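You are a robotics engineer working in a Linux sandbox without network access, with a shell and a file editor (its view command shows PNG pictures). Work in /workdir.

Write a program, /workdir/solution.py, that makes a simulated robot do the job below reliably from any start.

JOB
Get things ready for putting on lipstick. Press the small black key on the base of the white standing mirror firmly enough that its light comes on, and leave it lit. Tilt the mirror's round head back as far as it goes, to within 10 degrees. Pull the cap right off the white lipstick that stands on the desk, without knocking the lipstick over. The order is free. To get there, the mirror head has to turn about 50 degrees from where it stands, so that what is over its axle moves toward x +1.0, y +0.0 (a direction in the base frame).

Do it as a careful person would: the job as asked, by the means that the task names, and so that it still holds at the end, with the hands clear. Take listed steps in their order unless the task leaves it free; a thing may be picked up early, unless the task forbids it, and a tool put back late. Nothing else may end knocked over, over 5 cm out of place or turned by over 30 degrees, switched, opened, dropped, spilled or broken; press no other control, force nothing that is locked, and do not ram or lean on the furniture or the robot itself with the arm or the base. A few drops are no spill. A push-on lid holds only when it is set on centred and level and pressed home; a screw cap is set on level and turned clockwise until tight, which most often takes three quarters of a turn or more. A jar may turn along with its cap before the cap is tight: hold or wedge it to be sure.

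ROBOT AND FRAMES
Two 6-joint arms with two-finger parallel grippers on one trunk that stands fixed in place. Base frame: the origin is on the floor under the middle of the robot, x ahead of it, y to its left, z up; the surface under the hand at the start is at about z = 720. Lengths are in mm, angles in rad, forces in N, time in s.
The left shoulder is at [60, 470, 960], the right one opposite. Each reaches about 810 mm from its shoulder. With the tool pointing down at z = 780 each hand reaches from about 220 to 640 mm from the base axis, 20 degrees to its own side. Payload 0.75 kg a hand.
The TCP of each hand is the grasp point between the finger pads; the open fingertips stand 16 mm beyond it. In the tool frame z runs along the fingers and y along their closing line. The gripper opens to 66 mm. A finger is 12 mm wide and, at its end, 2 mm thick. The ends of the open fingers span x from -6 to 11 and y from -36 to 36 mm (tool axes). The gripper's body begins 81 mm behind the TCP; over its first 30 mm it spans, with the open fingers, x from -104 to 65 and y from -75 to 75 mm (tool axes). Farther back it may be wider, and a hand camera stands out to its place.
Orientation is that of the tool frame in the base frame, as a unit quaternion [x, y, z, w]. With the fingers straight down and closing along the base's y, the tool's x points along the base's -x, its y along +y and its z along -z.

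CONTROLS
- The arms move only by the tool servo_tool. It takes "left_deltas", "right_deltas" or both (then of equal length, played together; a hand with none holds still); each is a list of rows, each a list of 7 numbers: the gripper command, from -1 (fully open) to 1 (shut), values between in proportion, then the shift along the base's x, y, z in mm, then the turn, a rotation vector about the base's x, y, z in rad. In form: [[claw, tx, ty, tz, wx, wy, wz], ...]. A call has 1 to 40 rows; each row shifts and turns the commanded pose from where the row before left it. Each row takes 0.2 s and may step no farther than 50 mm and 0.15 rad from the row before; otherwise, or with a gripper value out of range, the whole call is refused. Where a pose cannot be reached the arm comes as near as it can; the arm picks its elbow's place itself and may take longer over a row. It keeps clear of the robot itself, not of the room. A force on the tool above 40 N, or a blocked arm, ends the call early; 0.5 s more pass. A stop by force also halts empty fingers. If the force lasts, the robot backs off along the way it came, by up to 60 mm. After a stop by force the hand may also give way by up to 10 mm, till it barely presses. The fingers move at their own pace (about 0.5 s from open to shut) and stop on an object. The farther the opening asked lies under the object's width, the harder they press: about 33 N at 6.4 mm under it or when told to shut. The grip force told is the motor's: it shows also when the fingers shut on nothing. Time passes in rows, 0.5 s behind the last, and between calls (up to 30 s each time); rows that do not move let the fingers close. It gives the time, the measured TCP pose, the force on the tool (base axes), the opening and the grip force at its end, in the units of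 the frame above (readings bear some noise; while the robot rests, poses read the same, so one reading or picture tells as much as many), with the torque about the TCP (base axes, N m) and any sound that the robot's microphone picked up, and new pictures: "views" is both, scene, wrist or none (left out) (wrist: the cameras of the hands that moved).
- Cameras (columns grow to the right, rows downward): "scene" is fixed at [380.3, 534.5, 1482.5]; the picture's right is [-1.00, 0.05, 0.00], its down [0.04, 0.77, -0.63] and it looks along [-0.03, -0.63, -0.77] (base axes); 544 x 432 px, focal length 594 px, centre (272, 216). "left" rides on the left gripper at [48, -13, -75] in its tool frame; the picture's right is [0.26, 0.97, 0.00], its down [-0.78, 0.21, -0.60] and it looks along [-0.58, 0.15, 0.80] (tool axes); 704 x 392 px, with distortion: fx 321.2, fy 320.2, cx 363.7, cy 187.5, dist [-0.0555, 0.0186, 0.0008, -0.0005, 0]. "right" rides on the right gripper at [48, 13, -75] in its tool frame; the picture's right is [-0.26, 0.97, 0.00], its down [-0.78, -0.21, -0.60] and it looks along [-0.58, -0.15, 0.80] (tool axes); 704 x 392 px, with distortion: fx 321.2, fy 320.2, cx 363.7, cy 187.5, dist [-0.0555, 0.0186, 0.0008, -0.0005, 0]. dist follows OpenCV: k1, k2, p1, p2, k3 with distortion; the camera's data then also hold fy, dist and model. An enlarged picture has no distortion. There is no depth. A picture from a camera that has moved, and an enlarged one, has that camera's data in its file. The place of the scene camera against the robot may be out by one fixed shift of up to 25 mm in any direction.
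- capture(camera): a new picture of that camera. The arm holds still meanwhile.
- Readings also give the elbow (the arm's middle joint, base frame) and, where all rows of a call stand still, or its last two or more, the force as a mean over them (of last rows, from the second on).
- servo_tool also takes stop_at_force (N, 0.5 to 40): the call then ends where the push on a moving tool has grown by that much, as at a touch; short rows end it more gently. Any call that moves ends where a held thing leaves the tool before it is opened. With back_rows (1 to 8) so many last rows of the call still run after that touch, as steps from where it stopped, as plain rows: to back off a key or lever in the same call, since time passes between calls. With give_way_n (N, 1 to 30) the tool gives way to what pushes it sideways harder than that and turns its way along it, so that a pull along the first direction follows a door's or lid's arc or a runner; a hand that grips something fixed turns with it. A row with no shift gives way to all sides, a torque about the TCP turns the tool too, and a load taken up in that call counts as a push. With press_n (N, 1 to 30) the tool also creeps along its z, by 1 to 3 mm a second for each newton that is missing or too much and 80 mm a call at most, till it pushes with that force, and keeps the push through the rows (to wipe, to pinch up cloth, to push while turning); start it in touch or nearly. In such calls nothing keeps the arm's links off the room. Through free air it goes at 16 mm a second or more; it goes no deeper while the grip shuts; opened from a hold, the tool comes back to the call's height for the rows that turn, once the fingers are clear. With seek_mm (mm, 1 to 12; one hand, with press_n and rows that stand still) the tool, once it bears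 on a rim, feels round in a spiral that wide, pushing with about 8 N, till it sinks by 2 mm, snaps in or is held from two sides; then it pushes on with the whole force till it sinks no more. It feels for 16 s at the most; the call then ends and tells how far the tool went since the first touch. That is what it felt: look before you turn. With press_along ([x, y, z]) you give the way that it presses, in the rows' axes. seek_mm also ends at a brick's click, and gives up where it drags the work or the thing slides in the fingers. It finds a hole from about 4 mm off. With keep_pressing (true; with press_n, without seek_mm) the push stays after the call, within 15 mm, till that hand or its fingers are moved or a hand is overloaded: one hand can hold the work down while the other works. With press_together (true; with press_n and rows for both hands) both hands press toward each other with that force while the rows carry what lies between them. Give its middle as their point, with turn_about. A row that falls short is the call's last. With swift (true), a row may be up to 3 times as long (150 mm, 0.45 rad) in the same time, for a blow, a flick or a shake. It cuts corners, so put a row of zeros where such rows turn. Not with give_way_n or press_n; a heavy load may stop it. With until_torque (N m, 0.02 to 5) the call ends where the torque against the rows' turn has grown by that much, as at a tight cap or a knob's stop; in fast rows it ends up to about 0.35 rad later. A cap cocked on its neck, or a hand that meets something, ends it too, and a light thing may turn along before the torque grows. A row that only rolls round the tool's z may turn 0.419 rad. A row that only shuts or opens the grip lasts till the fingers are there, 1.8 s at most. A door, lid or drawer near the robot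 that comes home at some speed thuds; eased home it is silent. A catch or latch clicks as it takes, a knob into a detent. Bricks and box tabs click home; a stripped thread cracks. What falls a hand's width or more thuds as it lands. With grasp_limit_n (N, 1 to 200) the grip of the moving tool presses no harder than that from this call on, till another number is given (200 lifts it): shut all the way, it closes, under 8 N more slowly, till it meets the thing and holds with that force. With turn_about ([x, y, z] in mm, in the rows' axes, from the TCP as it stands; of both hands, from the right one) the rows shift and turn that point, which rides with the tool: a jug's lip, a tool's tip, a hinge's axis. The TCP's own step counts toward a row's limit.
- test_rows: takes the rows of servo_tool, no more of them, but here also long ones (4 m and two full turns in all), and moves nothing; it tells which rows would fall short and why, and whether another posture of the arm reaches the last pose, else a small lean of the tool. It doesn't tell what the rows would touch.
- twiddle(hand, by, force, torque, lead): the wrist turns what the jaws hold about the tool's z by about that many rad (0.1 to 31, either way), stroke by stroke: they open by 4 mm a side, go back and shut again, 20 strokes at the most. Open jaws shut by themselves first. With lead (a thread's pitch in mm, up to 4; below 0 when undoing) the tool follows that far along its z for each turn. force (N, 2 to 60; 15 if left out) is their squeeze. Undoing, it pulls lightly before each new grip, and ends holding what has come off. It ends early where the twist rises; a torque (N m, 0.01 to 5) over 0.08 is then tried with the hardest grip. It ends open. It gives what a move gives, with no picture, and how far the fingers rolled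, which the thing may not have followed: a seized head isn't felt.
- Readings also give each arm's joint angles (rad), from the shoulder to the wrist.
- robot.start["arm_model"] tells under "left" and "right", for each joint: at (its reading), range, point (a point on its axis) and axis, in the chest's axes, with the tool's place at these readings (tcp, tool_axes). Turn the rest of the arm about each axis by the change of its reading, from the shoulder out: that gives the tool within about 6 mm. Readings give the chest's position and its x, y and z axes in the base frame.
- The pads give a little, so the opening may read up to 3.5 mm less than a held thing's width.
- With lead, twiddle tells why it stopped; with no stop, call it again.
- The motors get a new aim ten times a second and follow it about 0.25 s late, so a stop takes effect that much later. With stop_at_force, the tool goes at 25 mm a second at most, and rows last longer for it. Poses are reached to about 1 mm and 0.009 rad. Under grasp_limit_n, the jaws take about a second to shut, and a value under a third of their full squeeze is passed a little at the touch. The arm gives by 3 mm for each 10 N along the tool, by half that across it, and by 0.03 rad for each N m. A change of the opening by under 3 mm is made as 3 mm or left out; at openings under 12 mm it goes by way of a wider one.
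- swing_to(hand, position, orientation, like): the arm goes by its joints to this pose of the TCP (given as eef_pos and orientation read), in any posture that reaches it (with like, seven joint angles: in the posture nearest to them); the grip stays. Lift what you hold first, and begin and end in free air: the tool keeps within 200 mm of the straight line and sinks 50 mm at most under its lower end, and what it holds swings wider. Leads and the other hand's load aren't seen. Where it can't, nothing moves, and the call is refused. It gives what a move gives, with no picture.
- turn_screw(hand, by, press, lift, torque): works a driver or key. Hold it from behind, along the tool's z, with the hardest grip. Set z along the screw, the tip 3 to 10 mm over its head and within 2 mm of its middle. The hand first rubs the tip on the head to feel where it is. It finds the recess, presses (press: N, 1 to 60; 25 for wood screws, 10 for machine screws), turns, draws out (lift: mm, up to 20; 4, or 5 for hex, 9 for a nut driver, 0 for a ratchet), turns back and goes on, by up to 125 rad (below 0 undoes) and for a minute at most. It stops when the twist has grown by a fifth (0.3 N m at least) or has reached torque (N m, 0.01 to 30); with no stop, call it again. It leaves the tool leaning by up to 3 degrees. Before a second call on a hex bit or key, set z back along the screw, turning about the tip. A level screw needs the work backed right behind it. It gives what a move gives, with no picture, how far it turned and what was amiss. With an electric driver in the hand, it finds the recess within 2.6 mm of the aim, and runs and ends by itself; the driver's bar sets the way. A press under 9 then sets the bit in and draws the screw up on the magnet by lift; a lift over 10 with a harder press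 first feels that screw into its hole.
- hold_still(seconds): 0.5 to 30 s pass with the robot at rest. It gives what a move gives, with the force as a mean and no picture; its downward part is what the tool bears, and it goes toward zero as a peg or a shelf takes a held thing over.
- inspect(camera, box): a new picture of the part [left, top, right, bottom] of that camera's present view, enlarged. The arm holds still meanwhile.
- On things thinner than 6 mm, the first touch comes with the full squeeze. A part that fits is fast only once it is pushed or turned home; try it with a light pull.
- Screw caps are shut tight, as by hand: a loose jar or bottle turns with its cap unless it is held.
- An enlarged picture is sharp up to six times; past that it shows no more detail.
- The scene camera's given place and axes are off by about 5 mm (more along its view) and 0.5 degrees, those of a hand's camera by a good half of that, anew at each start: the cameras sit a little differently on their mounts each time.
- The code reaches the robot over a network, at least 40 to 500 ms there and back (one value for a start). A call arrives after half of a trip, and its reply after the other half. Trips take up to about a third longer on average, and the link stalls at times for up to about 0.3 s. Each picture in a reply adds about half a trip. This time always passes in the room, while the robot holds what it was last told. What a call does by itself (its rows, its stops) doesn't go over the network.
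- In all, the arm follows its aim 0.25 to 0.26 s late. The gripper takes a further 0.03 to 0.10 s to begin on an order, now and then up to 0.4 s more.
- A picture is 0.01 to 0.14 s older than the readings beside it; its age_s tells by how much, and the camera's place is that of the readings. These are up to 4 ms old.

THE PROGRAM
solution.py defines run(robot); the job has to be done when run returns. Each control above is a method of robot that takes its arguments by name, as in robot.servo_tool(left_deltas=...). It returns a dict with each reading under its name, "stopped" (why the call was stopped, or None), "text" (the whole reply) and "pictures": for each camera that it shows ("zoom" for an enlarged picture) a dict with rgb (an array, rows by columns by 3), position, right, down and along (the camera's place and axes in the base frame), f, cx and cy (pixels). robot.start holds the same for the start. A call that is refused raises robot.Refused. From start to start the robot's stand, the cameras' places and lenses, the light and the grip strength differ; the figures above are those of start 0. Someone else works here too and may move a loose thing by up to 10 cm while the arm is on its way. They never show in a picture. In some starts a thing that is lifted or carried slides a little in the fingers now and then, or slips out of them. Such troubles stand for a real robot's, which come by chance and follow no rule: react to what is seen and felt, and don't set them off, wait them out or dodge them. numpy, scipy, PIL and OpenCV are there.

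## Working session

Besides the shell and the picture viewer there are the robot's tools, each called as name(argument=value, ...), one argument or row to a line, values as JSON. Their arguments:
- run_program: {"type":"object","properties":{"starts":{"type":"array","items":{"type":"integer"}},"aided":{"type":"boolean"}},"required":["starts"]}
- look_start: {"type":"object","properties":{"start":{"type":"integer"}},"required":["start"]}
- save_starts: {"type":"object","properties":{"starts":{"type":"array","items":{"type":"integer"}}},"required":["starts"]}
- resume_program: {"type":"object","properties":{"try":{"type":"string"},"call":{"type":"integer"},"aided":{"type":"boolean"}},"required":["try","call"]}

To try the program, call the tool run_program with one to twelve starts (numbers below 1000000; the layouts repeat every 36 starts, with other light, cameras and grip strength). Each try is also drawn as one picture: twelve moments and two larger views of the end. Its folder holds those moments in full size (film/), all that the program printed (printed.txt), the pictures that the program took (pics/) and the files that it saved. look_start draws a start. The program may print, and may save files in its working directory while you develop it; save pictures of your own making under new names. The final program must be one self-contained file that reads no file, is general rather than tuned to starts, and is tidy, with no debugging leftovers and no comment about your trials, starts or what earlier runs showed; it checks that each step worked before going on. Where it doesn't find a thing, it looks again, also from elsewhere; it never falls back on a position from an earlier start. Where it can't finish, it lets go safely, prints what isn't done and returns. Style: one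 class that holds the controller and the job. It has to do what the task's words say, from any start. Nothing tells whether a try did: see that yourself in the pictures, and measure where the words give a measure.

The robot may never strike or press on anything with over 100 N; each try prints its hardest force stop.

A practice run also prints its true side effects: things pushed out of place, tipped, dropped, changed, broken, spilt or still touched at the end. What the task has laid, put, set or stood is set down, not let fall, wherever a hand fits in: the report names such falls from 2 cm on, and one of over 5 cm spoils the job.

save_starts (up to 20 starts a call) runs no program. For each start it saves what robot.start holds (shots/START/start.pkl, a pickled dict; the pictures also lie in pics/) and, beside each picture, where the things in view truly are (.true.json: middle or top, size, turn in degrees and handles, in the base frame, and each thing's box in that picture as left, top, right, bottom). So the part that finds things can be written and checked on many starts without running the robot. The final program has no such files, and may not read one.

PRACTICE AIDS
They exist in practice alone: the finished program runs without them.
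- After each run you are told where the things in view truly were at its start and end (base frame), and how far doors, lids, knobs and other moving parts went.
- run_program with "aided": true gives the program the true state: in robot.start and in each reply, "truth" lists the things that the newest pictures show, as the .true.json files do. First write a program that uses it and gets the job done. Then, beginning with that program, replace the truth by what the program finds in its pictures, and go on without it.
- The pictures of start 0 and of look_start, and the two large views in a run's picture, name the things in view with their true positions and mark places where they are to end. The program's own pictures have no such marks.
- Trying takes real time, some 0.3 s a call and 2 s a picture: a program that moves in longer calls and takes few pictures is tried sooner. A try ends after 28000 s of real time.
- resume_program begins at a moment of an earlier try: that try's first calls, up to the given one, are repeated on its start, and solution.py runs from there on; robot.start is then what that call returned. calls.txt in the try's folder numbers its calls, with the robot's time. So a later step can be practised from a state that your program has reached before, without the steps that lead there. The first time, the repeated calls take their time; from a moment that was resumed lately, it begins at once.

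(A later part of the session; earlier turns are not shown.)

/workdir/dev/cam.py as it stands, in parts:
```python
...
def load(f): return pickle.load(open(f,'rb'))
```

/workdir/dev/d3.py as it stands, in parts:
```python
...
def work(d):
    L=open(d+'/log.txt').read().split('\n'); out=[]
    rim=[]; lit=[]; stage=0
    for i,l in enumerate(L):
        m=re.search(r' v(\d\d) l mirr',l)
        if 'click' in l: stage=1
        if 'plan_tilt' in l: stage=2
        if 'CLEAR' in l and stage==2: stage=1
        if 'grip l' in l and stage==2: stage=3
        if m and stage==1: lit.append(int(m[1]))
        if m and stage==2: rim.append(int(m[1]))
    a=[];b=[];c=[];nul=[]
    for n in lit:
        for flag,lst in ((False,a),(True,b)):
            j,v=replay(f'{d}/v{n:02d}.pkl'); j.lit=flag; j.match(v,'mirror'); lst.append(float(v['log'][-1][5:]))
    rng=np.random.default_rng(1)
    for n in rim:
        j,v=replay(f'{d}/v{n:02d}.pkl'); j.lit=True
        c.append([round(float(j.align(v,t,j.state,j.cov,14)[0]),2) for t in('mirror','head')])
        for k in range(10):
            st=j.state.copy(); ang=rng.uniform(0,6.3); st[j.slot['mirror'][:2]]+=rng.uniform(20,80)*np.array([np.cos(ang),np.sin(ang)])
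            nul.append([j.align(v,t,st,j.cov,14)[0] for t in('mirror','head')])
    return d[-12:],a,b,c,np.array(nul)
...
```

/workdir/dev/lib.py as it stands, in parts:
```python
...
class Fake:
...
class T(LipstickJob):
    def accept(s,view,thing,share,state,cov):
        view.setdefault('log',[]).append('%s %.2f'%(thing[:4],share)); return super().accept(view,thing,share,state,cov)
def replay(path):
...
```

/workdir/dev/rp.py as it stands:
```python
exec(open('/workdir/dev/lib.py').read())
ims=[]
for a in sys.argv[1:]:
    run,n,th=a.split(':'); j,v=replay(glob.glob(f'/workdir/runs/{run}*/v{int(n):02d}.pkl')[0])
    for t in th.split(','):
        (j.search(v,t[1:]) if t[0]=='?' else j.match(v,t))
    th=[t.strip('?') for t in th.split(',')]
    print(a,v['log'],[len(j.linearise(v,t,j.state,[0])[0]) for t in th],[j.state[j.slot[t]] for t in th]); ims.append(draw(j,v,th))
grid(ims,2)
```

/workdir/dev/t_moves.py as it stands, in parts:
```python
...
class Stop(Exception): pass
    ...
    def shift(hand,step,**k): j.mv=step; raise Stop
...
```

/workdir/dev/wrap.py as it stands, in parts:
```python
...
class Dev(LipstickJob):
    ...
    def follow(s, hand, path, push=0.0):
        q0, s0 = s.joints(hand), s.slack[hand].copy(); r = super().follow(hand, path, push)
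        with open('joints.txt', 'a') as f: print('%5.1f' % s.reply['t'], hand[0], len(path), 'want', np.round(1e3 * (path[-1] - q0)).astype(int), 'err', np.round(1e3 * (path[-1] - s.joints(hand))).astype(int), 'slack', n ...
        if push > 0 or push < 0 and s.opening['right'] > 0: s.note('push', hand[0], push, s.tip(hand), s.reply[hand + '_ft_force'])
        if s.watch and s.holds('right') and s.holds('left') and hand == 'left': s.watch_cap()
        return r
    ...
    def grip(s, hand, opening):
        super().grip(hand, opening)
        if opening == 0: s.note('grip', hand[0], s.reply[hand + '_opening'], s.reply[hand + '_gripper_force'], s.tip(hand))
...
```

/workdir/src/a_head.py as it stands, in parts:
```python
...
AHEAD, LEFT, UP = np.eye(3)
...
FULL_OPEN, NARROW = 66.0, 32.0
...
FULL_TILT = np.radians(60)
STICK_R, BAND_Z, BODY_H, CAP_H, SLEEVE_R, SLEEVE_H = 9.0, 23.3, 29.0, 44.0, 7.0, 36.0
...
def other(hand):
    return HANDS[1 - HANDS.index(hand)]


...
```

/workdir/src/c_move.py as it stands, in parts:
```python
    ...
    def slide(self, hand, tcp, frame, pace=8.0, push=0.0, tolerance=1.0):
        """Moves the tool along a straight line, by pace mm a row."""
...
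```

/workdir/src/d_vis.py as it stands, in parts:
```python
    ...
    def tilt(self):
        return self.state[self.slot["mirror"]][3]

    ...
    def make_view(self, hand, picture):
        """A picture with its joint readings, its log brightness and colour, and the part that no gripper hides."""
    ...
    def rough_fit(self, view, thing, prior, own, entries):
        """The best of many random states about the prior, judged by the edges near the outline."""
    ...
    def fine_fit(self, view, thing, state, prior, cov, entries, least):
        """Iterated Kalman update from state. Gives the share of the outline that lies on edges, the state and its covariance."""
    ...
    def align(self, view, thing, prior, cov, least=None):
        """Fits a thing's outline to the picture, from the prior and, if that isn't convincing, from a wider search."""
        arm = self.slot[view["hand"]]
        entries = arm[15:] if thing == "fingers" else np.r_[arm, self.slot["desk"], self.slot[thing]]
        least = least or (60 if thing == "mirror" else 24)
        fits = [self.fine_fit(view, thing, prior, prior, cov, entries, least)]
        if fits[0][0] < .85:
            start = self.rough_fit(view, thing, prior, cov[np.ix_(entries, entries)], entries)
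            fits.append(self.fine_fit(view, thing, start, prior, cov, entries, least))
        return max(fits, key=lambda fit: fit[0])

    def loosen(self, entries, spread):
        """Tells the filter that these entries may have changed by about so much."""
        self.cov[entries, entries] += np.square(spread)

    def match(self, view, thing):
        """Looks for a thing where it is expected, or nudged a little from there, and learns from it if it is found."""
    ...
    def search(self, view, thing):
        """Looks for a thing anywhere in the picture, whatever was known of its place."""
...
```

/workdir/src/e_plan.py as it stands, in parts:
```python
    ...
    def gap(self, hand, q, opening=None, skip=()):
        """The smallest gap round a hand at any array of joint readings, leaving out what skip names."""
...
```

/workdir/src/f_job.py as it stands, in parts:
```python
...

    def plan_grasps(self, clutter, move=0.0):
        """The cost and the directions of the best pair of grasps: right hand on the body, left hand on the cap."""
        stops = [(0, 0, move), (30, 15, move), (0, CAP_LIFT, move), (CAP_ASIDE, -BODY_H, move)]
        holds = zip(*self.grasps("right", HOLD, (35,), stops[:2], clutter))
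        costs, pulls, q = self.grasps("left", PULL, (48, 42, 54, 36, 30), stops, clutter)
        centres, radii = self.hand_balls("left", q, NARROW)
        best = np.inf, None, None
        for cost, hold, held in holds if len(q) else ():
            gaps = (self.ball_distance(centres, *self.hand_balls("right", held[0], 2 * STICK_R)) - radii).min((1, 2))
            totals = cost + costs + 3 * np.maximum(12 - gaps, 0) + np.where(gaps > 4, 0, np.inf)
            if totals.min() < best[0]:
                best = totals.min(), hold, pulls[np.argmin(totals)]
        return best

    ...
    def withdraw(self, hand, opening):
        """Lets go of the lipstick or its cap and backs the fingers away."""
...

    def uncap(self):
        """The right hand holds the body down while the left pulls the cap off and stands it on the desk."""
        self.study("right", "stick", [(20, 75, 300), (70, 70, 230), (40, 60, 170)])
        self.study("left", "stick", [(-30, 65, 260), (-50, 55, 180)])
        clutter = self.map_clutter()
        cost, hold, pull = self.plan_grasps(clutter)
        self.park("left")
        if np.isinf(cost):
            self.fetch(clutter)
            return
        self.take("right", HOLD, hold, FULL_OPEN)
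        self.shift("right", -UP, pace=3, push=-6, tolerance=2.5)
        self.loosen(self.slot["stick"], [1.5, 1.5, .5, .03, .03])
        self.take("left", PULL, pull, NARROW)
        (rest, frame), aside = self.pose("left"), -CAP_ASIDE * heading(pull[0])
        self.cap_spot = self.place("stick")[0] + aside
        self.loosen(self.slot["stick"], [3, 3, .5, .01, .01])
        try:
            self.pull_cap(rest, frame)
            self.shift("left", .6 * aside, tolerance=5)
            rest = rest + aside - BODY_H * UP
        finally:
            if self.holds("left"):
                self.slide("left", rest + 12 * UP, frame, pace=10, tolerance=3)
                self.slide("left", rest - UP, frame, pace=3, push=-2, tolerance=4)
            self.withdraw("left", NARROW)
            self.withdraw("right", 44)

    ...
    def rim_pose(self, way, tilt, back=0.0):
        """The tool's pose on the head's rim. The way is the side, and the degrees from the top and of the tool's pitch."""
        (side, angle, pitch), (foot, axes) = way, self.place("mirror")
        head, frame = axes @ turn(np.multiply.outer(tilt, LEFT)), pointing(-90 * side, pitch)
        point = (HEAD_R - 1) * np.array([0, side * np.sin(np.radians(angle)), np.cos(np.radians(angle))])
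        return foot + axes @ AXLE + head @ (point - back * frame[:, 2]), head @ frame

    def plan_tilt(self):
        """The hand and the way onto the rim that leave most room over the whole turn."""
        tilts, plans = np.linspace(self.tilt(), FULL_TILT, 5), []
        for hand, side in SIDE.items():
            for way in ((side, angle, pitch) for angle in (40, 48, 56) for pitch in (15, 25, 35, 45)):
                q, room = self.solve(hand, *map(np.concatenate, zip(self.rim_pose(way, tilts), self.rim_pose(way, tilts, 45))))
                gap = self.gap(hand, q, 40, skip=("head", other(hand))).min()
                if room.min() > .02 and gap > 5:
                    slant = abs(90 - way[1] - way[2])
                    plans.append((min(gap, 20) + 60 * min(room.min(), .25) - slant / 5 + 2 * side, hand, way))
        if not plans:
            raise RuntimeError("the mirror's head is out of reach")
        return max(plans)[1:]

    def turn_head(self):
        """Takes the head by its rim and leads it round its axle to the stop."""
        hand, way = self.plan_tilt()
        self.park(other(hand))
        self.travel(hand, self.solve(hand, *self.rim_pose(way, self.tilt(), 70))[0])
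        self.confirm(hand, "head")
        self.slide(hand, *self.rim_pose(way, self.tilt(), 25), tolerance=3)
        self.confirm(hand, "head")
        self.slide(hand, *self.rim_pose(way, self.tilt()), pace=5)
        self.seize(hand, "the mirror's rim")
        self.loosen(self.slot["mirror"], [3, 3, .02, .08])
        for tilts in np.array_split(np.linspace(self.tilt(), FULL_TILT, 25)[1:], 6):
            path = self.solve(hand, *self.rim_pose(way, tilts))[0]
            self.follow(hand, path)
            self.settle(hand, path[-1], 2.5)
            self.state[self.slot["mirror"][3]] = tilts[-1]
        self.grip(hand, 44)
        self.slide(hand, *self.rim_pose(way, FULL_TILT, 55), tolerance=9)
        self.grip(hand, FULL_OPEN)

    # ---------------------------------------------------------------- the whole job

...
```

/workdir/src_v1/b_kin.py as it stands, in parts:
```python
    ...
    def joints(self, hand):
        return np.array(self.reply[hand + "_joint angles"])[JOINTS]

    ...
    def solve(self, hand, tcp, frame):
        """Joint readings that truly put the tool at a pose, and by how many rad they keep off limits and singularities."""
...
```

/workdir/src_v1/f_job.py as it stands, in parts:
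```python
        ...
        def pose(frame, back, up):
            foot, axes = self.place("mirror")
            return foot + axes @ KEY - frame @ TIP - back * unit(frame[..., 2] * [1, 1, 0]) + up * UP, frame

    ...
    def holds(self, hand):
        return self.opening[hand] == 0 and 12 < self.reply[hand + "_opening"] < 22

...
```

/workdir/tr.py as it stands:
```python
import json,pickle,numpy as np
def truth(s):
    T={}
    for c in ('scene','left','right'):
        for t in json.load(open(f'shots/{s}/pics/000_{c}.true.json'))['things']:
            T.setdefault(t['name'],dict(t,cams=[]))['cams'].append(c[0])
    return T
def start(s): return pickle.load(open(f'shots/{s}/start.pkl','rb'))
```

```bash
cd /workdir && python - <<'EOF'
import pickle,glob,numpy as np
np.set_printoptions(precision=3,suppress=True)
for d in sorted(glob.glob('runs/021*')):
    st=pickle.load(open(d+'/start.pkl','rb'))
    print(d[-6:],[(p.get('model'),round(p['f']),round(p['fy']),round(p['cx']),round(p['cy']),np.array(p['dist'])[[0,1,4]]) for p in (st['pictures'][h] for h in('left','right'))])
EOF
grep CAP runs/021_start310101/log.txt | head -12 | cut -c1-120; awk '$1>165 && $1<195' runs/021_start277778/joints.txt | cut -c1-170; awk '$2>165 && $2<196' runs/021_start277778/calls.txt | tr '\n' ';'
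```

```text
114569 [('radial', 321, 320, 364, 188, array([-0.056,  0.019,  0.   ])), ('radial', 321, 320, 364, 188, array([-0.056,  0.019,  0.   ]))]
200001 [('radial', 321, 320, 364, 188, array([-0.056,  0.019,  0.   ])), ('radial', 321, 320, 364, 188, array([-0.056,  0.019,  0.   ]))]
211112 [('radial', 321, 320, 364, 188, array([-0.056,  0.019,  0.   ])), ('radial', 321, 320, 364, 188, array([-0.056,  0.019,  0.   ]))]
222223 [('radial', 321, 320, 364, 188, array([-0.056,  0.019,  0.   ])), ('radial', 321, 320, 364, 188, array([-0.056,  0.019,  0.   ]))]
233334 [('radial', 321, 320, 364, 188, array([-0.056,  0.019,  0.   ])), ('radial', 321, 320, 364, 188, array([-0.056,  0.019,  0.   ]))]
244445 [('radial', 321, 320, 364, 188, array([-0.056,  0.019,  0.   ])), ('radial', 321, 320, 364, 188, array([-0.056,  0.019,  0.   ]))]
255556 [('radial', 321, 320, 364, 188, array([-0.056,  0.019,  0.   ])), ('radial', 321, 320, 364, 188, array([-0.056,  0.019,  0.   ]))]
266667 [('radial', 321, 320, 364, 188, array([-0.056,  0.019,  0.   ])), ('radial', 321, 320, 364, 188, array([-0.056,  0.019,  0.   ]))]
277778 [('radial', 321, 320, 364, 188, array([-0.056,  0.019,  0.   ])), ('radial', 321, 320, 364, 188, array([-0.056,  0.019,  0.   ]))]
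288889 [('radial', 321, 320, 364, 188, array([-0.056,  0.019,  0.   ])), ('radial', 321, 320, 364, 188, array([-0.056,  0.019,  0.   ]))]
299990 [('radial', 321, 320, 364, 188, array([-0.056,  0.019,  0.   ])), ('radial', 321, 320, 364, 188, array([-0.056,  0.019,  0.   ]))]
310101 [('radial', 321, 320, 364, 188, array([-0.056,  0.019,  0.   ])), ('radial', 321, 320, 364, 188, array([-0.056,  0.019,  0.   ]))]
108.5 CAP rise 0.0 side [0. 0.] cap 0.0 slid 0.0 tilt 1 body (735.0, 1) open 17.3 32.1
109.4 CAP rise 0.4 side [ 0.4 -0.1] cap 0.0 slid 0.4 tilt 1 body (735.0, 1) open 17.3 32.1
110.3 CAP rise 4.5 side [ 1.5 -2.5] cap 5.0 slid -0.5 tilt 1 body (735.0, 1) open 17.3 32.6
111.6 CAP rise 17.6 side [-0.1 -0.3] cap 2.0 slid 15.6 tilt 2 body (735.0, 1) open 17.0 31.8
112.9 CAP rise 24.2 side [-2.   1.5] cap 9.0 slid 15.2 tilt 4 body (735.0, 1) open 17.0 31.5
113.8 CAP rise 32.3 side [-0.7 -0.7] cap 17.0 slid 15.3 tilt 2 body (735.0, 1) open 17.0 32.1
115.1 CAP rise 46.2 side [-0.4 -0.3] cap 31.0 slid 15.2 tilt 1 body (735.0, 1) open 17.0 32.3
116.4 CAP rise 59.4 side [ 1.4 -0.4] cap 43.0 slid 16.4 tilt 2 body (735.0, 1) open 17.0 32.0
118.1 CAP rise 68.0 side [-26.7  21.5] cap 53.0 slid 15.0 tilt 3 body (735.0, 1) open 17.0 32.0
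119.0 CAP rise 60.5 side [-28.1  28.1] cap 44.0 slid 16.5 tilt 3 body (735.0, 1) open 17.0 32.4
121.8 CAP rise -8.1 side [-51.1  40.2] cap -24.0 slid 15.9 tilt 2 body (735.0, 1) open 17.0 32.2
122.7 CAP rise -13.7 side [-50.   41.9] cap -29.0 slid 15.3 tilt 2 body (735.0, 1) open 17.0 32.4
167.4 l 4 want [-19  73 -95  -8 114 132] err [ 2  9 -2  1  3 27] slack [ 2  7 -5  0 -7 -1] [-1 17 -9 -3  7  7] miss 3.6
168.2 l 1 want [ 2  9 -2  1  3 27] err [ 2  3  3 -2 -4  1] slack [-1 17 -9 -3  7  7] [ 2 17 -6  0  3  7] miss 2.9
169.5 l 4 want [-14  81 -95   0 102 128] err [  4   5   1 -13  -3  -1] slack [ 2 17 -6  0  3  7] [ 2 17 -8 -4  4  6] miss 4.8
170.3 l 1 want [  4   5   1 -13  -3  -1] err [  4   5   1 -13  -3  -3] slack [ 2 17 -8 -4  4  6] [ 2 17  0 -4 -7 -7] miss 4.8
171.1 l 1 want [  4   5   1 -13  -3  -3] err [  4   5   1 -13  -3  -5] slack [ 2 17  0 -4 -7 -7] [ 2 17  9 -4 -7 -7] miss 4.8
171.9 l 1 want [  4   5   1 -13  -3  -5] err [ 0  5  1 -9 -3 -7] slack [ 2 17  9 -4 -7 -7] [ 2 17  9 -4 -7 -7] miss 4.1
172.7 l 1 want [ 0  5  1 -9 -3 -7] err [-7  5  1  0  2 -3] slack [ 2 17  9 -4 -7 -7] [-2 17  9 -4 -5 -7] miss 3.9
174.1 l 4 want [-20  84 -95  16 101 121] err [-6  0 10  0 -7 -3] slack [-2 17  9 -4 -5 -7] [-2 17  1  4  0  4] miss 4.5
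174.9 l 1 want [-6  0 10  0 -7 -3] err [-2 -4 12 -4 -9 -1] slack [-2 17  1  4  0  4] [-2 13  9  0 -7 -7] miss 3.2
175.6 l 1 want [-2 -4 12 -4 -9 -1] err [-2  9 -8 -5  7  6] slack [-2 13  9  0 -7 -7] [-2 -8  1 -4  0 -1] miss 3.0
177.0 l 4 want [-14  90 -99  23  99 128] err [ 1  2  6 -2 -6  0] slack [-2 -8  1 -4  0 -1] [-1 17 -3  2  1  7] miss 3.2
177.9 l 1 want [ 1  2  6 -2 -6  0] err [ 1  1 -1 -5  5 -3] slack [-1 17 -3  2  1  7] [ 2 17  8 -4 -2  0] miss 1.5
179.4 l 4 want [ -8  80 -86  33  88 118] err [  1 -11  19   1 -14  -3] slack [ 2 17  8 -4 -2  0] [-1  6  9  4 -7  4] miss 1.2
180.8 l 4 want [ -6  67 -58  47  60 118] err [  3 -14  15  -3 -16  -2] slack [-1  6  9  4 -7  4] [ 1  3  6  1 -7  5] miss 2.5
181.5 l 1 want [  3 -14  15  -3 -16  -2] err [ 1 -8 12  5 -9  2] slack [ 1  3  6  1 -7  5] [  2 -17   9   1  -7  -5] miss 2.1
185.1 l 8 want [ -91   27 -140   33  115   53] err [  0 -38  19  -2 -14 -17] slack [  2 -17   9   1  -7  -5] [ -2 -17   9   2  -7  -7] miss 12.9
185.8 l 1 want [  0 -38  19  -2 -14 -17] err [  2 -36   3   1   0  -3] slack [ -2 -17   9   2  -7  -7] [  2 -17   9  -3  -7  -7] miss 17.0
186.7 l 1 want [  2 -36   3   1   0  -3] err [ 0  1  0 -6  0  4] slack [  2 -17   9  -3  -7  -7] [  2 -16   9  -2  -5  -3] miss 1.5
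192.2 l 15 want [  749  -896   995 -1302  -944  1126] err [  0   4  40  -3 -64  42] slack [  2 -16   9  -2  -5  -3] [  2 -13   9  -4  -7   7] miss 11.4
132 166.0 s servo_tool;133 167.4 s servo_tool;134 168.2 s servo_tool;135 169.5 s servo_tool;136 170.3 s servo_tool;137 171.1 s servo_tool;138 171.9 s servo_tool;139 172.7 s servo_tool;140 174.1 s servo_tool;141 174.9 s servo_tool;142 175.6 s servo_tool;143 177.0 s servo_tool;144 177.9 s servo_tool;145 179.4 s servo_tool;146 180.8 s servo_tool;147 181.5 s servo_tool;148 182.9 s servo_tool;149 185.1 s servo_tool;150 185.8 s servo_tool;151 186.7 s servo_tool;152 188.1 s servo_tool;153 192.2 s servo_tool;154 192.3 s capture;155 195.3 s servo_tool;156 195.4 s capture;
```

```bash
cd /workdir && cat > dev/d5.py <<'EOF'
import re,glob,sys,numpy as np
np.set_printoptions(precision=0,suppress=True,linewidth=200)
PLAY=np.array([2.5,17,9,4,7,7])
for d in sorted(sum((glob.glob(f'/workdir/runs/{p}*') for p in sys.argv[1:]),[])):
    L=open(d+'/log.txt').read()
    if 'plan_tilt' not in L: continue
    m=re.findall(r'([\d.]+) grip l',L[L.rindex('plan_tilt'):])
    if not m: continue
    t0=float(m[0]); tot=np.zeros(6); n=0; back=None
    for l in open(d+'/joints.txt'):
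        t=float(l.split()[0])
        if t<=t0: continue
        a=[np.array(x.split(),float) for x in re.findall(r'\[([^\]]*)\]',l)]; k=int(l.split()[2])
        want,err,s0,s1=a; lead=np.clip(s0+12*want,-PLAY,PLAY)+err; f=lead-np.clip(lead,-PLAY,PLAY)
        if k>=7: back=f; miss=l.split()[-1]; break
        tot+=f; n+=1
    F=re.findall(r'F (\[[^\]]*\])',L[L.rindex('plan_tilt'):])[-1]
    M=re.findall(r'M \[([^\]]*)\]',L); 
    print(d[-7:],n,tot,'back',back,miss,F,'dM',np.array(M[-1].split(),float)-np.array(M[-3].split(),float))
EOF
python dev/d5.py 016 021
```

```text
t103456 6 [  0.  13. -12.   0.  10.  20.] back [-2.  0.  0. -4.  2.  0.] 1.4 [-21.8, 5.0, 4.0] dM [-1.  2. -1. 50.]
t114569 6 [ 2. 13. -4. -2.  3. 30.] back [ 0.  0. -1. -5.  0. -2.] 1.1 [-19.8, 1.6, 5.7] dM [-1. -2.  1. 48.]
t125678 6 [ -2.   9. -20.   0.  13.  33.] back [  0.   1.  -3.  -9.   1. -19.] 2.0 [-18.8, 5.7, 0.4] dM [-3.  3.  1. 48.]
t136789 7 [  1.   6. -16.   2.   4.  20.] back [-3.  0.  0.  0.  0. -4.] 2.1 [-22.0, 5.5, 0.8] dM [-2.  4.  0. 49.]
t147890 9 [  1.  21.  -4. -19.  -1.  27.] back [ 0.  0. -3.  1.  0. 39.] 16.2 [-17.9, 3.4, 9.5] dM [-0. -2. -1. 48.]
rt70007 7 [  0.  16. -12.  -5.  12.  30.] back [ -3.   2. -11.   0.   1.   0.] 2.9 [-20.0, 3.4, 2.5] dM [-2.  0.  0. 50.]
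rt81234 6 [ -3.  11. -18.   3.  23.  14.] back [-1.  0. -4. -3.  3.  0.] 1.5 [-22.6, 5.9, 2.2] dM [ 1.  0. -1. 50.]
rt92345 6 [  2.   6. -11.   2.  16.  29.] back [ 0.  0.  0.  0.  0. -6.] 1.9 [-21.6, -0.3, -0.1] dM [-1.  2. -1. 48.]
t114569 11 [  7.  29.  -2. -37. -14.  15.] back [-5.  0.  0. 14.  0.  0.] 4.4 [-20.4, 5.9, 17.1] dM [-3.  2. -2. 50.]
t200001 10 [  4.  19.   1. -23.  10.   9.] back [-5.  0. -1.  0.  0.  0.] 4.7 [-13.8, 2.6, 11.0] dM [-3.  1. -1. 50.]
t211112 6 [  5.  12. -18.   1.  12.  26.] back [  0.   0.  -6.  -3.   3. -27.] 2.7 [-19.9, 1.1, 1.6] dM [-2.  3. -0. 47.]
t222223 7 [ 5. 12. -3. -3. -1. 19.] back [-4.  0. -6.  0.  1. -9.] 7.1 [-21.0, 5.6, 6.5] dM [-1.  3.  0. 48.]
t233334 11 [  0.  25.  -1. -33.   5.  26.] back [0. 0. 0. 2. 0. 0.] 4.6 [-0.3, 2.1, 16.2] dM [-0. -2. -1. 49.]
t244445 7 [ -1.  22. -15.  -6.  11.  25.] back [ 0.  0. -3. -8.  1.  0.] 0.7 [-19.3, 1.9, 6.0] dM [-2.  1.  0. 48.]
t255556 6 [  0.   8. -13.   1.  10.  15.] back [-4.  0.  0. -2.  0.  0.] 2.5 [-23.5, 7.2, 1.4] dM [-1.  2. -0. 50.]
t266667 6 [ -2.  12. -22.   1.  19.  28.] back [ 0.  0. -9. -4.  4.  0.] 1.6 [-20.0, 2.5, 0.2] dM [ 0.  1.  1. 49.]
t277778 15 [ -0.  32.  26. -53. -26.  10.] back [ 0. -4.  1.  0.  0. -3.] 12.9 [17.9, -5.8, 12.9] dM [ -7.  11. -14.  49.]
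t288889 8 [ 4. 11.  0. -6.  1. 21.] back [-4.  0.  0.  0.  3.  0.] 3.3 [-20.7, 6.5, 9.3] dM [-3.  2. -1. 47.]
t299990 6 [  0.  13. -26.   0.  19.  33.] back [  0.   0.   0.  -6.   0. -21.] 2.0 [-20.2, 4.5, 2.7] dM [-0.  0. -0. 49.]
t310101 6 [-8.  5. -8.  4. 10. 20.] back [ 0.  0. -4.  0.  2.  0.] 0.8 [-20.3, 3.9, 1.7] dM [-1.  1. -0. 49.]
```

```bash
cd /workdir && python - <<'EOF'
p='/workdir/src/f_job.py'; s=open(p).read()
old=s[s.index("        for tilts in np.array_split(np.linspace(self.tilt(), FULL_TILT, 25)"):s.index("    # ---------------------------------------------------------------- the whole job")]
new='''        for tilts in np.array_split(np.linspace(self.tilt(), FULL_TILT, 25)[1:], 6):
            self.follow(hand, self.solve(hand, *self.rim_pose(way, tilts))[0])
            self.state[self.slot["mirror"][3]] = tilts[-1]
        self.grip(hand, FULL_OPEN)
        self.slide(hand, *self.rim_pose(way, FULL_TILT, 55), tolerance=9)

'''
s=s.replace(old,new)
s=s.replace('gap = self.gap(hand, q, 40, skip=("head", other(hand))).min()','gap = self.gap(hand, q, FULL_OPEN, skip=("head", other(hand))).min()')
old=s[s.index("            self.shift(\"left\", .6 * aside, tolerance=5)"):s.index("            self.withdraw(\"left\", NARROW)")]
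new='''            self.shift("left", .6 * aside, tolerance=5)
            rest = rest + aside - BODY_H * UP
            self.slide("left", rest + 24 * UP, frame, pace=10, tolerance=4)
        finally:
            self.set_down(rest, frame)
'''
s=s.replace(old,new)
s=s.replace('''    def uncap(self):''','''    def set_down(self, rest, frame):
        """Lowers the cap in short steps till it is at its rest or, having slid in the fingers, is stopped sooner."""
        heights = [np.inf] * 3 + [(self.pose("left")[0] - rest)[2]]
        while self.holds("left") and heights[-1] > 0 and heights[-4] - heights[-1] > 2:
            self.follow("left", [self.solve("left", rest + max(heights[-1] - 4, -2) * UP, frame)[0]])
            heights.append((self.pose("left")[0] - rest)[2])

    def uncap(self):''')
open(p,'w').write(s)
EOF
cat > dev/d6.py <<'EOF'
exec(open('/workdir/dev/lib.py').read())
import re
from multiprocessing import Pool
def work(a):
    d,k=a; st=pickle.load(open(d+'/start.pkl','rb'))
    def sc(p): p=dict(p); p['f']*=k; p['fy']*=k; return p
    j=T(Fake(st)); j.make_view('left',sc(st['pictures']['left'])); sh=[]
    L=open(d+'/log.txt').read().split('click')[0]
    for n in re.findall(r' v(\d\d) l mirr',L):
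        h,b=pickle.load(open(f'{d}/v{n}.pkl','rb')); j.reply=b['reply']; j.loosen(j.slot[h][9:15],[.5]*3+[.0015]*3); v=j.make_view(h,sc(b['picture']))
        ok=('mirror' in j.known and j.match(v,'mirror')) or j.search(v,'mirror'); sh.append(float(v['log'][-1][5:]) if v.get('log') else 0)
    return '%.2f/%.1f/%.0f'%(np.mean(sh),np.degrees(j.tilt()),j.state[j.slot['left']][17])
D=sorted(glob.glob('/workdir/runs/021*')); K=(.96,.97,.98,.99,1,1.01,1.02,1.03,1.04)
with Pool(4) as p: R=p.map(work,[(d,k) for d in D for k in K])
print(K)
for i,d in enumerate(D): print(d[-6:],*['%-13s'%r for r in R[i*len(K):(i+1)*len(K)]])
EOF
OMP_NUM_THREADS=1 python dev/d6.py
```

```text
(0.96, 0.97, 0.98, 0.99, 1, 1.01, 1.02, 1.03, 1.04)
114569 0.85/10.1/12  0.85/10.0/11  0.85/9.8/10   0.82/9.9/9    0.81/10.0/9   0.84/9.5/8    0.81/10.3/7   0.75/9.4/6    0.76/10.3/5  
200001 0.82/8.8/3    0.85/9.5/2    0.85/9.6/1    0.85/9.8/0    0.85/9.9/-1   0.84/10.0/-2  0.83/10.1/-3  0.83/10.3/-4  0.82/10.4/-5 
211112 0.81/9.3/5    0.82/9.5/4    0.87/9.7/3    0.86/9.8/2    0.88/8.8/1    0.86/8.8/-0   0.86/8.8/-1   0.85/8.8/-2   0.84/8.8/-3  
222223 0.84/9.3/4    0.84/9.4/3    0.83/9.6/2    0.83/9.7/1    0.84/9.8/-0   0.84/10.0/-1  0.82/10.1/-3  0.82/10.3/-4  0.79/10.5/-5 
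233334 0.86/9.2/5    0.86/9.4/4    0.85/9.4/3    0.85/9.6/2    0.84/9.7/1    0.84/9.9/0    0.82/9.8/-1   0.81/9.9/-2   0.82/10.4/-3 
244445 0.84/9.4/2    0.85/9.5/1    0.84/9.7/0    0.84/9.8/-1   0.83/9.9/-2   0.81/9.7/-3   0.81/9.2/-4   0.80/9.1/-5   0.78/8.9/-6  
255556 0.81/9.4/11   0.81/9.5/10   0.81/9.7/9    0.81/9.8/8    0.87/9.9/7    0.87/10.1/6   0.86/10.2/5   0.85/10.4/4   0.85/10.5/3  
266667 0.86/9.3/7    0.86/9.4/6    0.86/9.6/5    0.86/9.7/4    0.86/9.9/3    0.83/9.0/2    0.80/9.1/1    0.80/9.3/0    0.83/8.3/-1  
277778 0.86/9.3/5    0.86/9.5/4    0.86/9.6/3    0.86/9.7/2    0.87/9.9/1    0.87/10.0/0   0.86/10.1/-1  0.84/10.3/-2  0.85/10.4/-3 
288889 0.88/9.3/1    0.88/9.5/0    0.88/9.6/-1   0.88/9.7/-2   0.88/9.9/-3   0.88/10.0/-4  0.87/10.1/-5  0.87/9.0/-6   0.87/9.0/-7  
299990 0.74/9.3/12   0.75/9.4/11   0.75/9.5/10   0.80/9.7/9    0.75/9.8/8    0.79/10.0/7   0.83/10.1/6   0.81/10.3/5   0.77/10.5/4  
310101 0.79/9.3/9    0.79/9.5/8    0.79/9.6/7    0.80/9.7/6    0.81/9.9/5    0.81/10.0/4   0.80/10.2/3   0.80/10.3/2   0.79/10.5/1  
```

```bash
cd /workdir && head -9 runs/021_start114569/log.txt | cut -c1-120; grep -E 'mirr 0\.[3-7]' runs/021*/log.txt | cut -c6-120 | head -30; sed -i 's/(j.search(v,t\[1:\]) if t\[0\]==.?. else j.match(v,t))/(j.search(v,t[1:]) if t[0]=="?" else j.accept(v,t,*j.align(v,t,j.state,j.cov,14)))/' dev/rp.py; python dev/rp.py 021_start114569:7:mirror 021_start114569:6:mirror 021_start114569:1:?mirror 021_start114569:2:mirror
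```

```text
  8.8 v01 l mirr 0.84 | M [426.3 194.3   1.4   7.9] L [0. 0. 0.] d 715.0
 13.4 v02 l mirr 0.79 | M [421.4 198.7   0.7   8.4] L [0. 0. 0.] d 721.4
 18.6 v03 l mirr 0.81 | M [424.8 197.2   0.5   8.6] L [0. 0. 0.] d 718.8
 21.4 v04 l mirr 0.97 | M [425.7 197.5   1.    8.6] L [0. 0. 0.] d 717.1
 21.4 glow 124
 21.4 glow 191
 23.4 v05 l mirr 0.94 | M [425.8 197.8   1.    8.6] L [0. 0. 0.] d 716.0
 25.4 v06 l mirr 0.87 | M [425.7 197.6   1.1   8.7] L [0. 0. 0.] d 717.6
 27.7 v07 l mirr 0.46 | M [425.7 197.6   1.1   8.7] L [0. 0. 0.] d 717.6
021_start114569/log.txt: 13.4 v02 l mirr 0.79 | M [421.4 198.7   0.7   8.4] L [0. 0. 0.] d 721.4
021_start114569/log.txt: 27.7 v07 l mirr 0.46 | M [425.7 197.6   1.1   8.7] L [0. 0. 0.] d 717.6
021_start200001/log.txt:214.6 v29 l mirr 0.75 | M [433.8 135.8  -1.4  60.5] L [ 429.5 -104.6    0.2] d 717.0
021_start222223/log.txt: 23.4 v08 l mirr 0.76 | M [430.4 128.9  -0.1   9.8] L [0. 0. 0.] d 719.0
021_start222223/log.txt:178.7 v29 l mirr 0.73 | M [426.7 131.6  -0.   57.8] L [ 419.3 -112.8    1. ] d 718.6
021_start244445/log.txt: 27.3 v07 l mirr 0.76 | M [444.2 194.7   1.4   9.9] L [0. 0. 0.] d 719.2
021_start244445/log.txt:250.2 v29 l mirr 0.79 | M [442.4 193.7   1.7  58. ] L [438.8 -45.    0.1] d 718.3
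021_start277778/log.txt: 19.1 v07 l mirr 0.78 | M [435.2  80.2  -0.4   9.9] L [0. 0. 0.] d 719.6
021_start277778/log.txt: 23.6 v08 l mirr 0.77 | M [435.2  80.1  -0.4   9.8] L [0. 0. 0.] d 719.7
021_start310101/log.txt: 23.9 v08 l mirr 0.76 | M [428.8 129.   -0.1   9.9] L [0. 0. 0.] d 717.6
021_start310101/log.txt: 51.3 v13 r stic 0.86 mirr 0.38 | M [428.5 128.7  -0.5   9.9] L [407.2 -82.    0. ] d 717.6
021_start114569:7:mirror ['mirr 0.54'] [59] [array([425.7, 197.6,   0. ,   0.2])]
021_start114569:6:mirror ['mirr 0.87'] [77] [array([425.7, 197.6,   0. ,   0.2])]
021_start114569:1:?mirror ['mirr 0.84'] [190] [array([426.4, 194.5,   0. ,   0.1])]
021_start114569:2:mirror ['mirr 0.78'] [186] [array([421.4, 198.7,   0. ,   0.1])]
```

View /workdir/v/a.png

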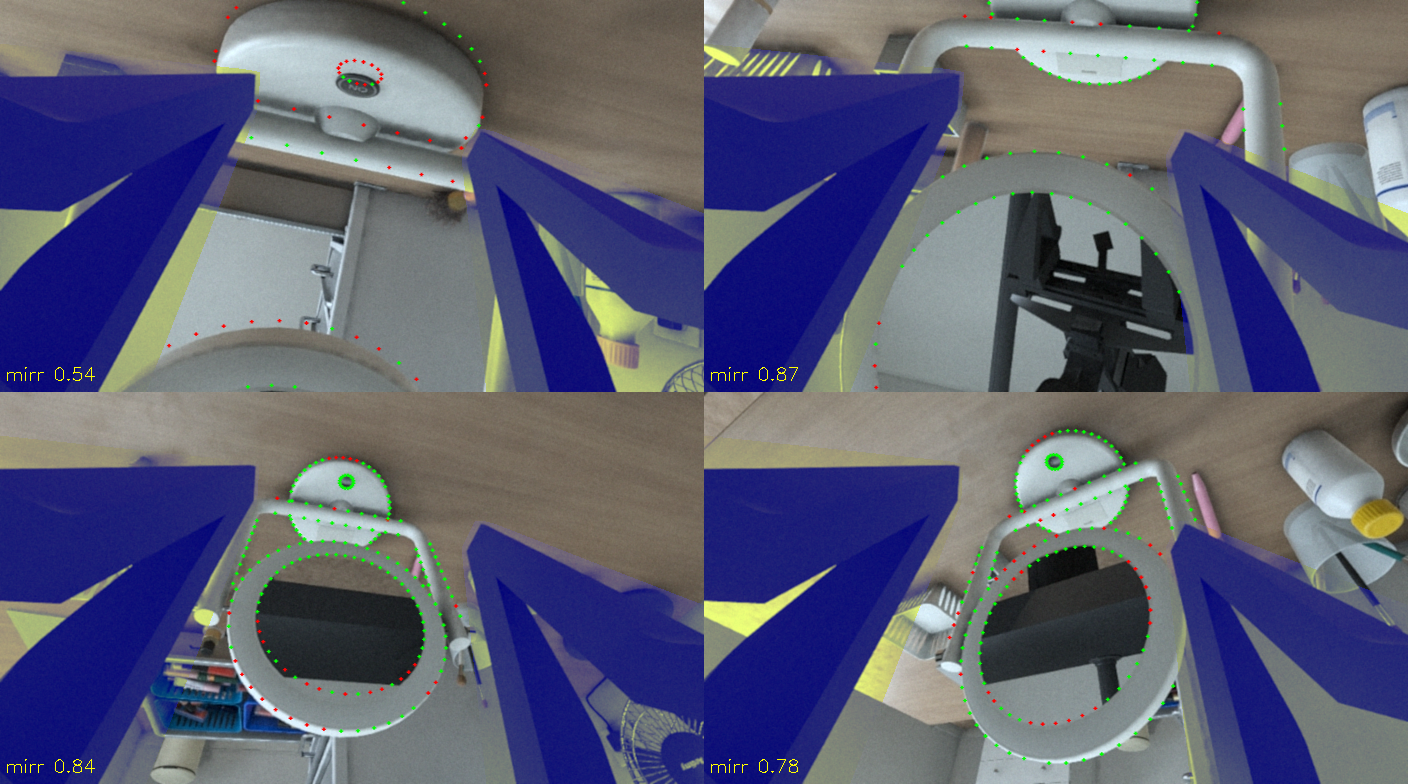

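```bash
cd /workdir && cat > dev/d6.py <<'EOF'
exec(open('/workdir/dev/lib.py').read())
import re
from multiprocessing import Pool
class V(T):
    restarts=1; good=.85; again=False
    def align(self, view, thing, prior, cov, least=None):
        arm = self.slot[view["hand"]]
        entries = arm[15:] if thing == "fingers" else np.r_[arm, self.slot["desk"], self.slot[thing]]
        least = least or (60 if thing == "mirror" else 24)
        best = self.fine_fit(view, thing, prior, prior, cov, entries, least)
        for k in range(self.restarts):
            if best[0] >= self.good: break
            own=cov[np.ix_(entries, entries)]
            start = self.rough_fit(view, thing, prior, own, entries) if k==0 or not self.again else self.rough_fit(view, thing, best[1], own/self.again, entries)
            best = max(best, self.fine_fit(view, thing, start, prior, cov, entries, least), key=lambda f: f[0])
        return best
def work(a):
    d,(r,g,ag),seed=a; st=pickle.load(open(d+'/start.pkl','rb'))
    j=V(Fake(st)); j.restarts,j.good,j.again=r,g,ag; j.random=np.random.default_rng(seed); j.make_view('left',st['pictures']['left']); sh=[]; t=time.process_time()
    L=open(d+'/log.txt').read().split('click')[0].split('CLEAR')[0]
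    for n in re.findall(r' v(\d\d) l mirr',L)[:7]:
        h,b=pickle.load(open(f'{d}/v{n}.pkl','rb')); j.reply=b['reply']; j.loosen(j.slot[h][9:15],[.5]*3+[.0015]*3); v=j.make_view(h,b['picture'])
        if len(sh)==6: j.accept(v,'mirror',*j.align(v,'mirror',j.state,j.cov,14))
        else: ('mirror' in j.known and j.match(v,'mirror')) or j.search(v,'mirror')
        sh.append(float(v['log'][-1][5:]) if v.get('log') else np.nan)
    return np.nanmean(sh),sh[-1],np.degrees(j.tilt())-9.9,time.process_time()-t
D=sorted(glob.glob('/workdir/runs/021*')+glob.glob('/workdir/runs/016*')); K=[(1,.85,0),(3,.85,0),(3,.92,0),(3,.92,4),(3,.92,25)]
with Pool(4) as p: R=np.array(p.map(work,[(d,k,s) for k in K for d in D for s in (0,1)])).reshape(len(K),-1,4)
for k,r in zip(K,R): print(k,'mean %.3f last min %.2f p10 %.2f | tilt bad %d of %d | %.1f s'%(r[:,0].mean(),r[:,1].min(),np.percentile(r[:,1],10),(abs(r[:,2])>.5).sum(),len(r),r[:,3].mean()))
EOF
OMP_NUM_THREADS=1 python dev/d6.py
```

```text
(1, 0.85, 0) mean 0.916 last min 0.68 p10 0.75 | tilt bad 2 of 40 | 1.9 s
(3, 0.85, 0) mean 0.919 last min 0.72 p10 0.77 | tilt bad 1 of 40 | 2.0 s
(3, 0.92, 0) mean 0.921 last min 0.72 p10 0.76 | tilt bad 0 of 40 | 3.0 s
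(3, 0.92, 4) mean 0.918 last min 0.72 p10 0.76 | tilt bad 2 of 40 | 3.2 s
(3, 0.92, 25) mean 0.919 last min 0.72 p10 0.76 | tilt bad 1 of 40 | 3.0 s
```

```bash
cd /workdir && python - <<'EOF'
p='/workdir/src/d_vis.py'; s=open(p).read()
old=s[s.index("        fits = [self.fine_fit(view, thing, prior, prior, cov, entries, least)]"):s.index("    def loosen(")]
new='''        fits = [self.fine_fit(view, thing, prior, prior, cov, entries, least)]
        while len(fits) < 4 and fits[-1][0] < .92:
            start = self.rough_fit(view, thing, prior, cov[np.ix_(entries, entries)], entries)
            fits.append(self.fine_fit(view, thing, start, prior, cov, entries, least))
        return max(fits, key=lambda fit: fit[0])

'''
s=s.replace(old,new).replace("from a wider search.","from wider searches.")
open(p,'w').write(s)
EOF
grep -n "def set_down" -A7 src/f_job.py; grep -n "def turn_head" -A20 src/f_job.py | tail -9
cat > dev/d7.py <<'EOF'
exec(open('/workdir/dev/lib.py').read())
import re
from multiprocessing import Pool
def work(d):
    L=open(d+'/log.txt').read(); rng=np.random.default_rng(1); out={}
    key=[int(n) for n in re.findall(r' v(\d\d) l mirr',L.split('push l -')[0])[-2:]]
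    part=L[L.index('plan_grasps'):].split('grip l')[0]; st=[int(n) for n in re.findall(r' v(\d\d) . stic',part)]
    for name,thing,ns in (('key','mirror',key),('stick','stick',st)):
        tr,nu=[],[]
        for n in ns:
            j,v=replay(f'{d}/v{n:02d}.pkl'); tr.append(j.align(v,thing,j.state,j.cov,14)[0])
            for k in range(3):
                s=j.state.copy(); a=rng.uniform(0,6.3); s[j.slot[thing][:2]]+=rng.uniform(15,80)*np.array([np.cos(a),np.sin(a)])
                nu.append(j.align(v,thing,s,j.cov,14)[0])
        out[name]=tr,nu
    return out
with Pool(4) as p: R=p.map(work,sorted(glob.glob('/workdir/runs/021*')+glob.glob('/workdir/runs/016*[0-8]')))
for name in('key','stick'):
    tr,nu=(np.concatenate([r[name][k] for r in R]) for k in(0,1))
    print(name,len(tr),'true',np.round(100*np.percentile(tr,[0,2,10,50])),len(nu),'null',np.round(100*np.percentile(nu,[50,90,95,99,100])))
EOF
OMP_NUM_THREADS=1 python dev/d7.py
```

```text
228:    def set_down(self, rest, frame):
229-        """Lowers the cap in short steps till it is at its rest or, having slid in the fingers, is stopped sooner."""
230-        heights = [np.inf] * 3 + [(self.pose("left")[0] - rest)[2]]
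231-        while self.holds("left") and heights[-1] > 0 and heights[-4] - heights[-1] > 2:
232-            self.follow("left", [self.solve("left", rest + max(heights[-1] - 4, -2) * UP, frame)[0]])
233-            heights.append((self.pose("left")[0] - rest)[2])
234-
235-    def uncap(self):
301-            self.follow(hand, self.solve(hand, *self.rim_pose(way, tilts))[0])
302-            self.state[self.slot["mirror"][3]] = tilts[-1]
303-        self.grip(hand, FULL_OPEN)
304-        self.slide(hand, *self.rim_pose(way, FULL_TILT, 55), tolerance=9)
305-
306-    # ---------------------------------------------------------------- the whole job
307-
308-    def draw_back(self, hand):
309-        """Takes a hand straight from its first place to where nothing on the desk can be in its way."""
key 36 true [72. 75. 76. 84.] 108 null [31. 41. 48. 61. 64.]
stick 108 true [75. 78. 81. 89.] 324 null [18. 49. 54. 67. 81.]
```

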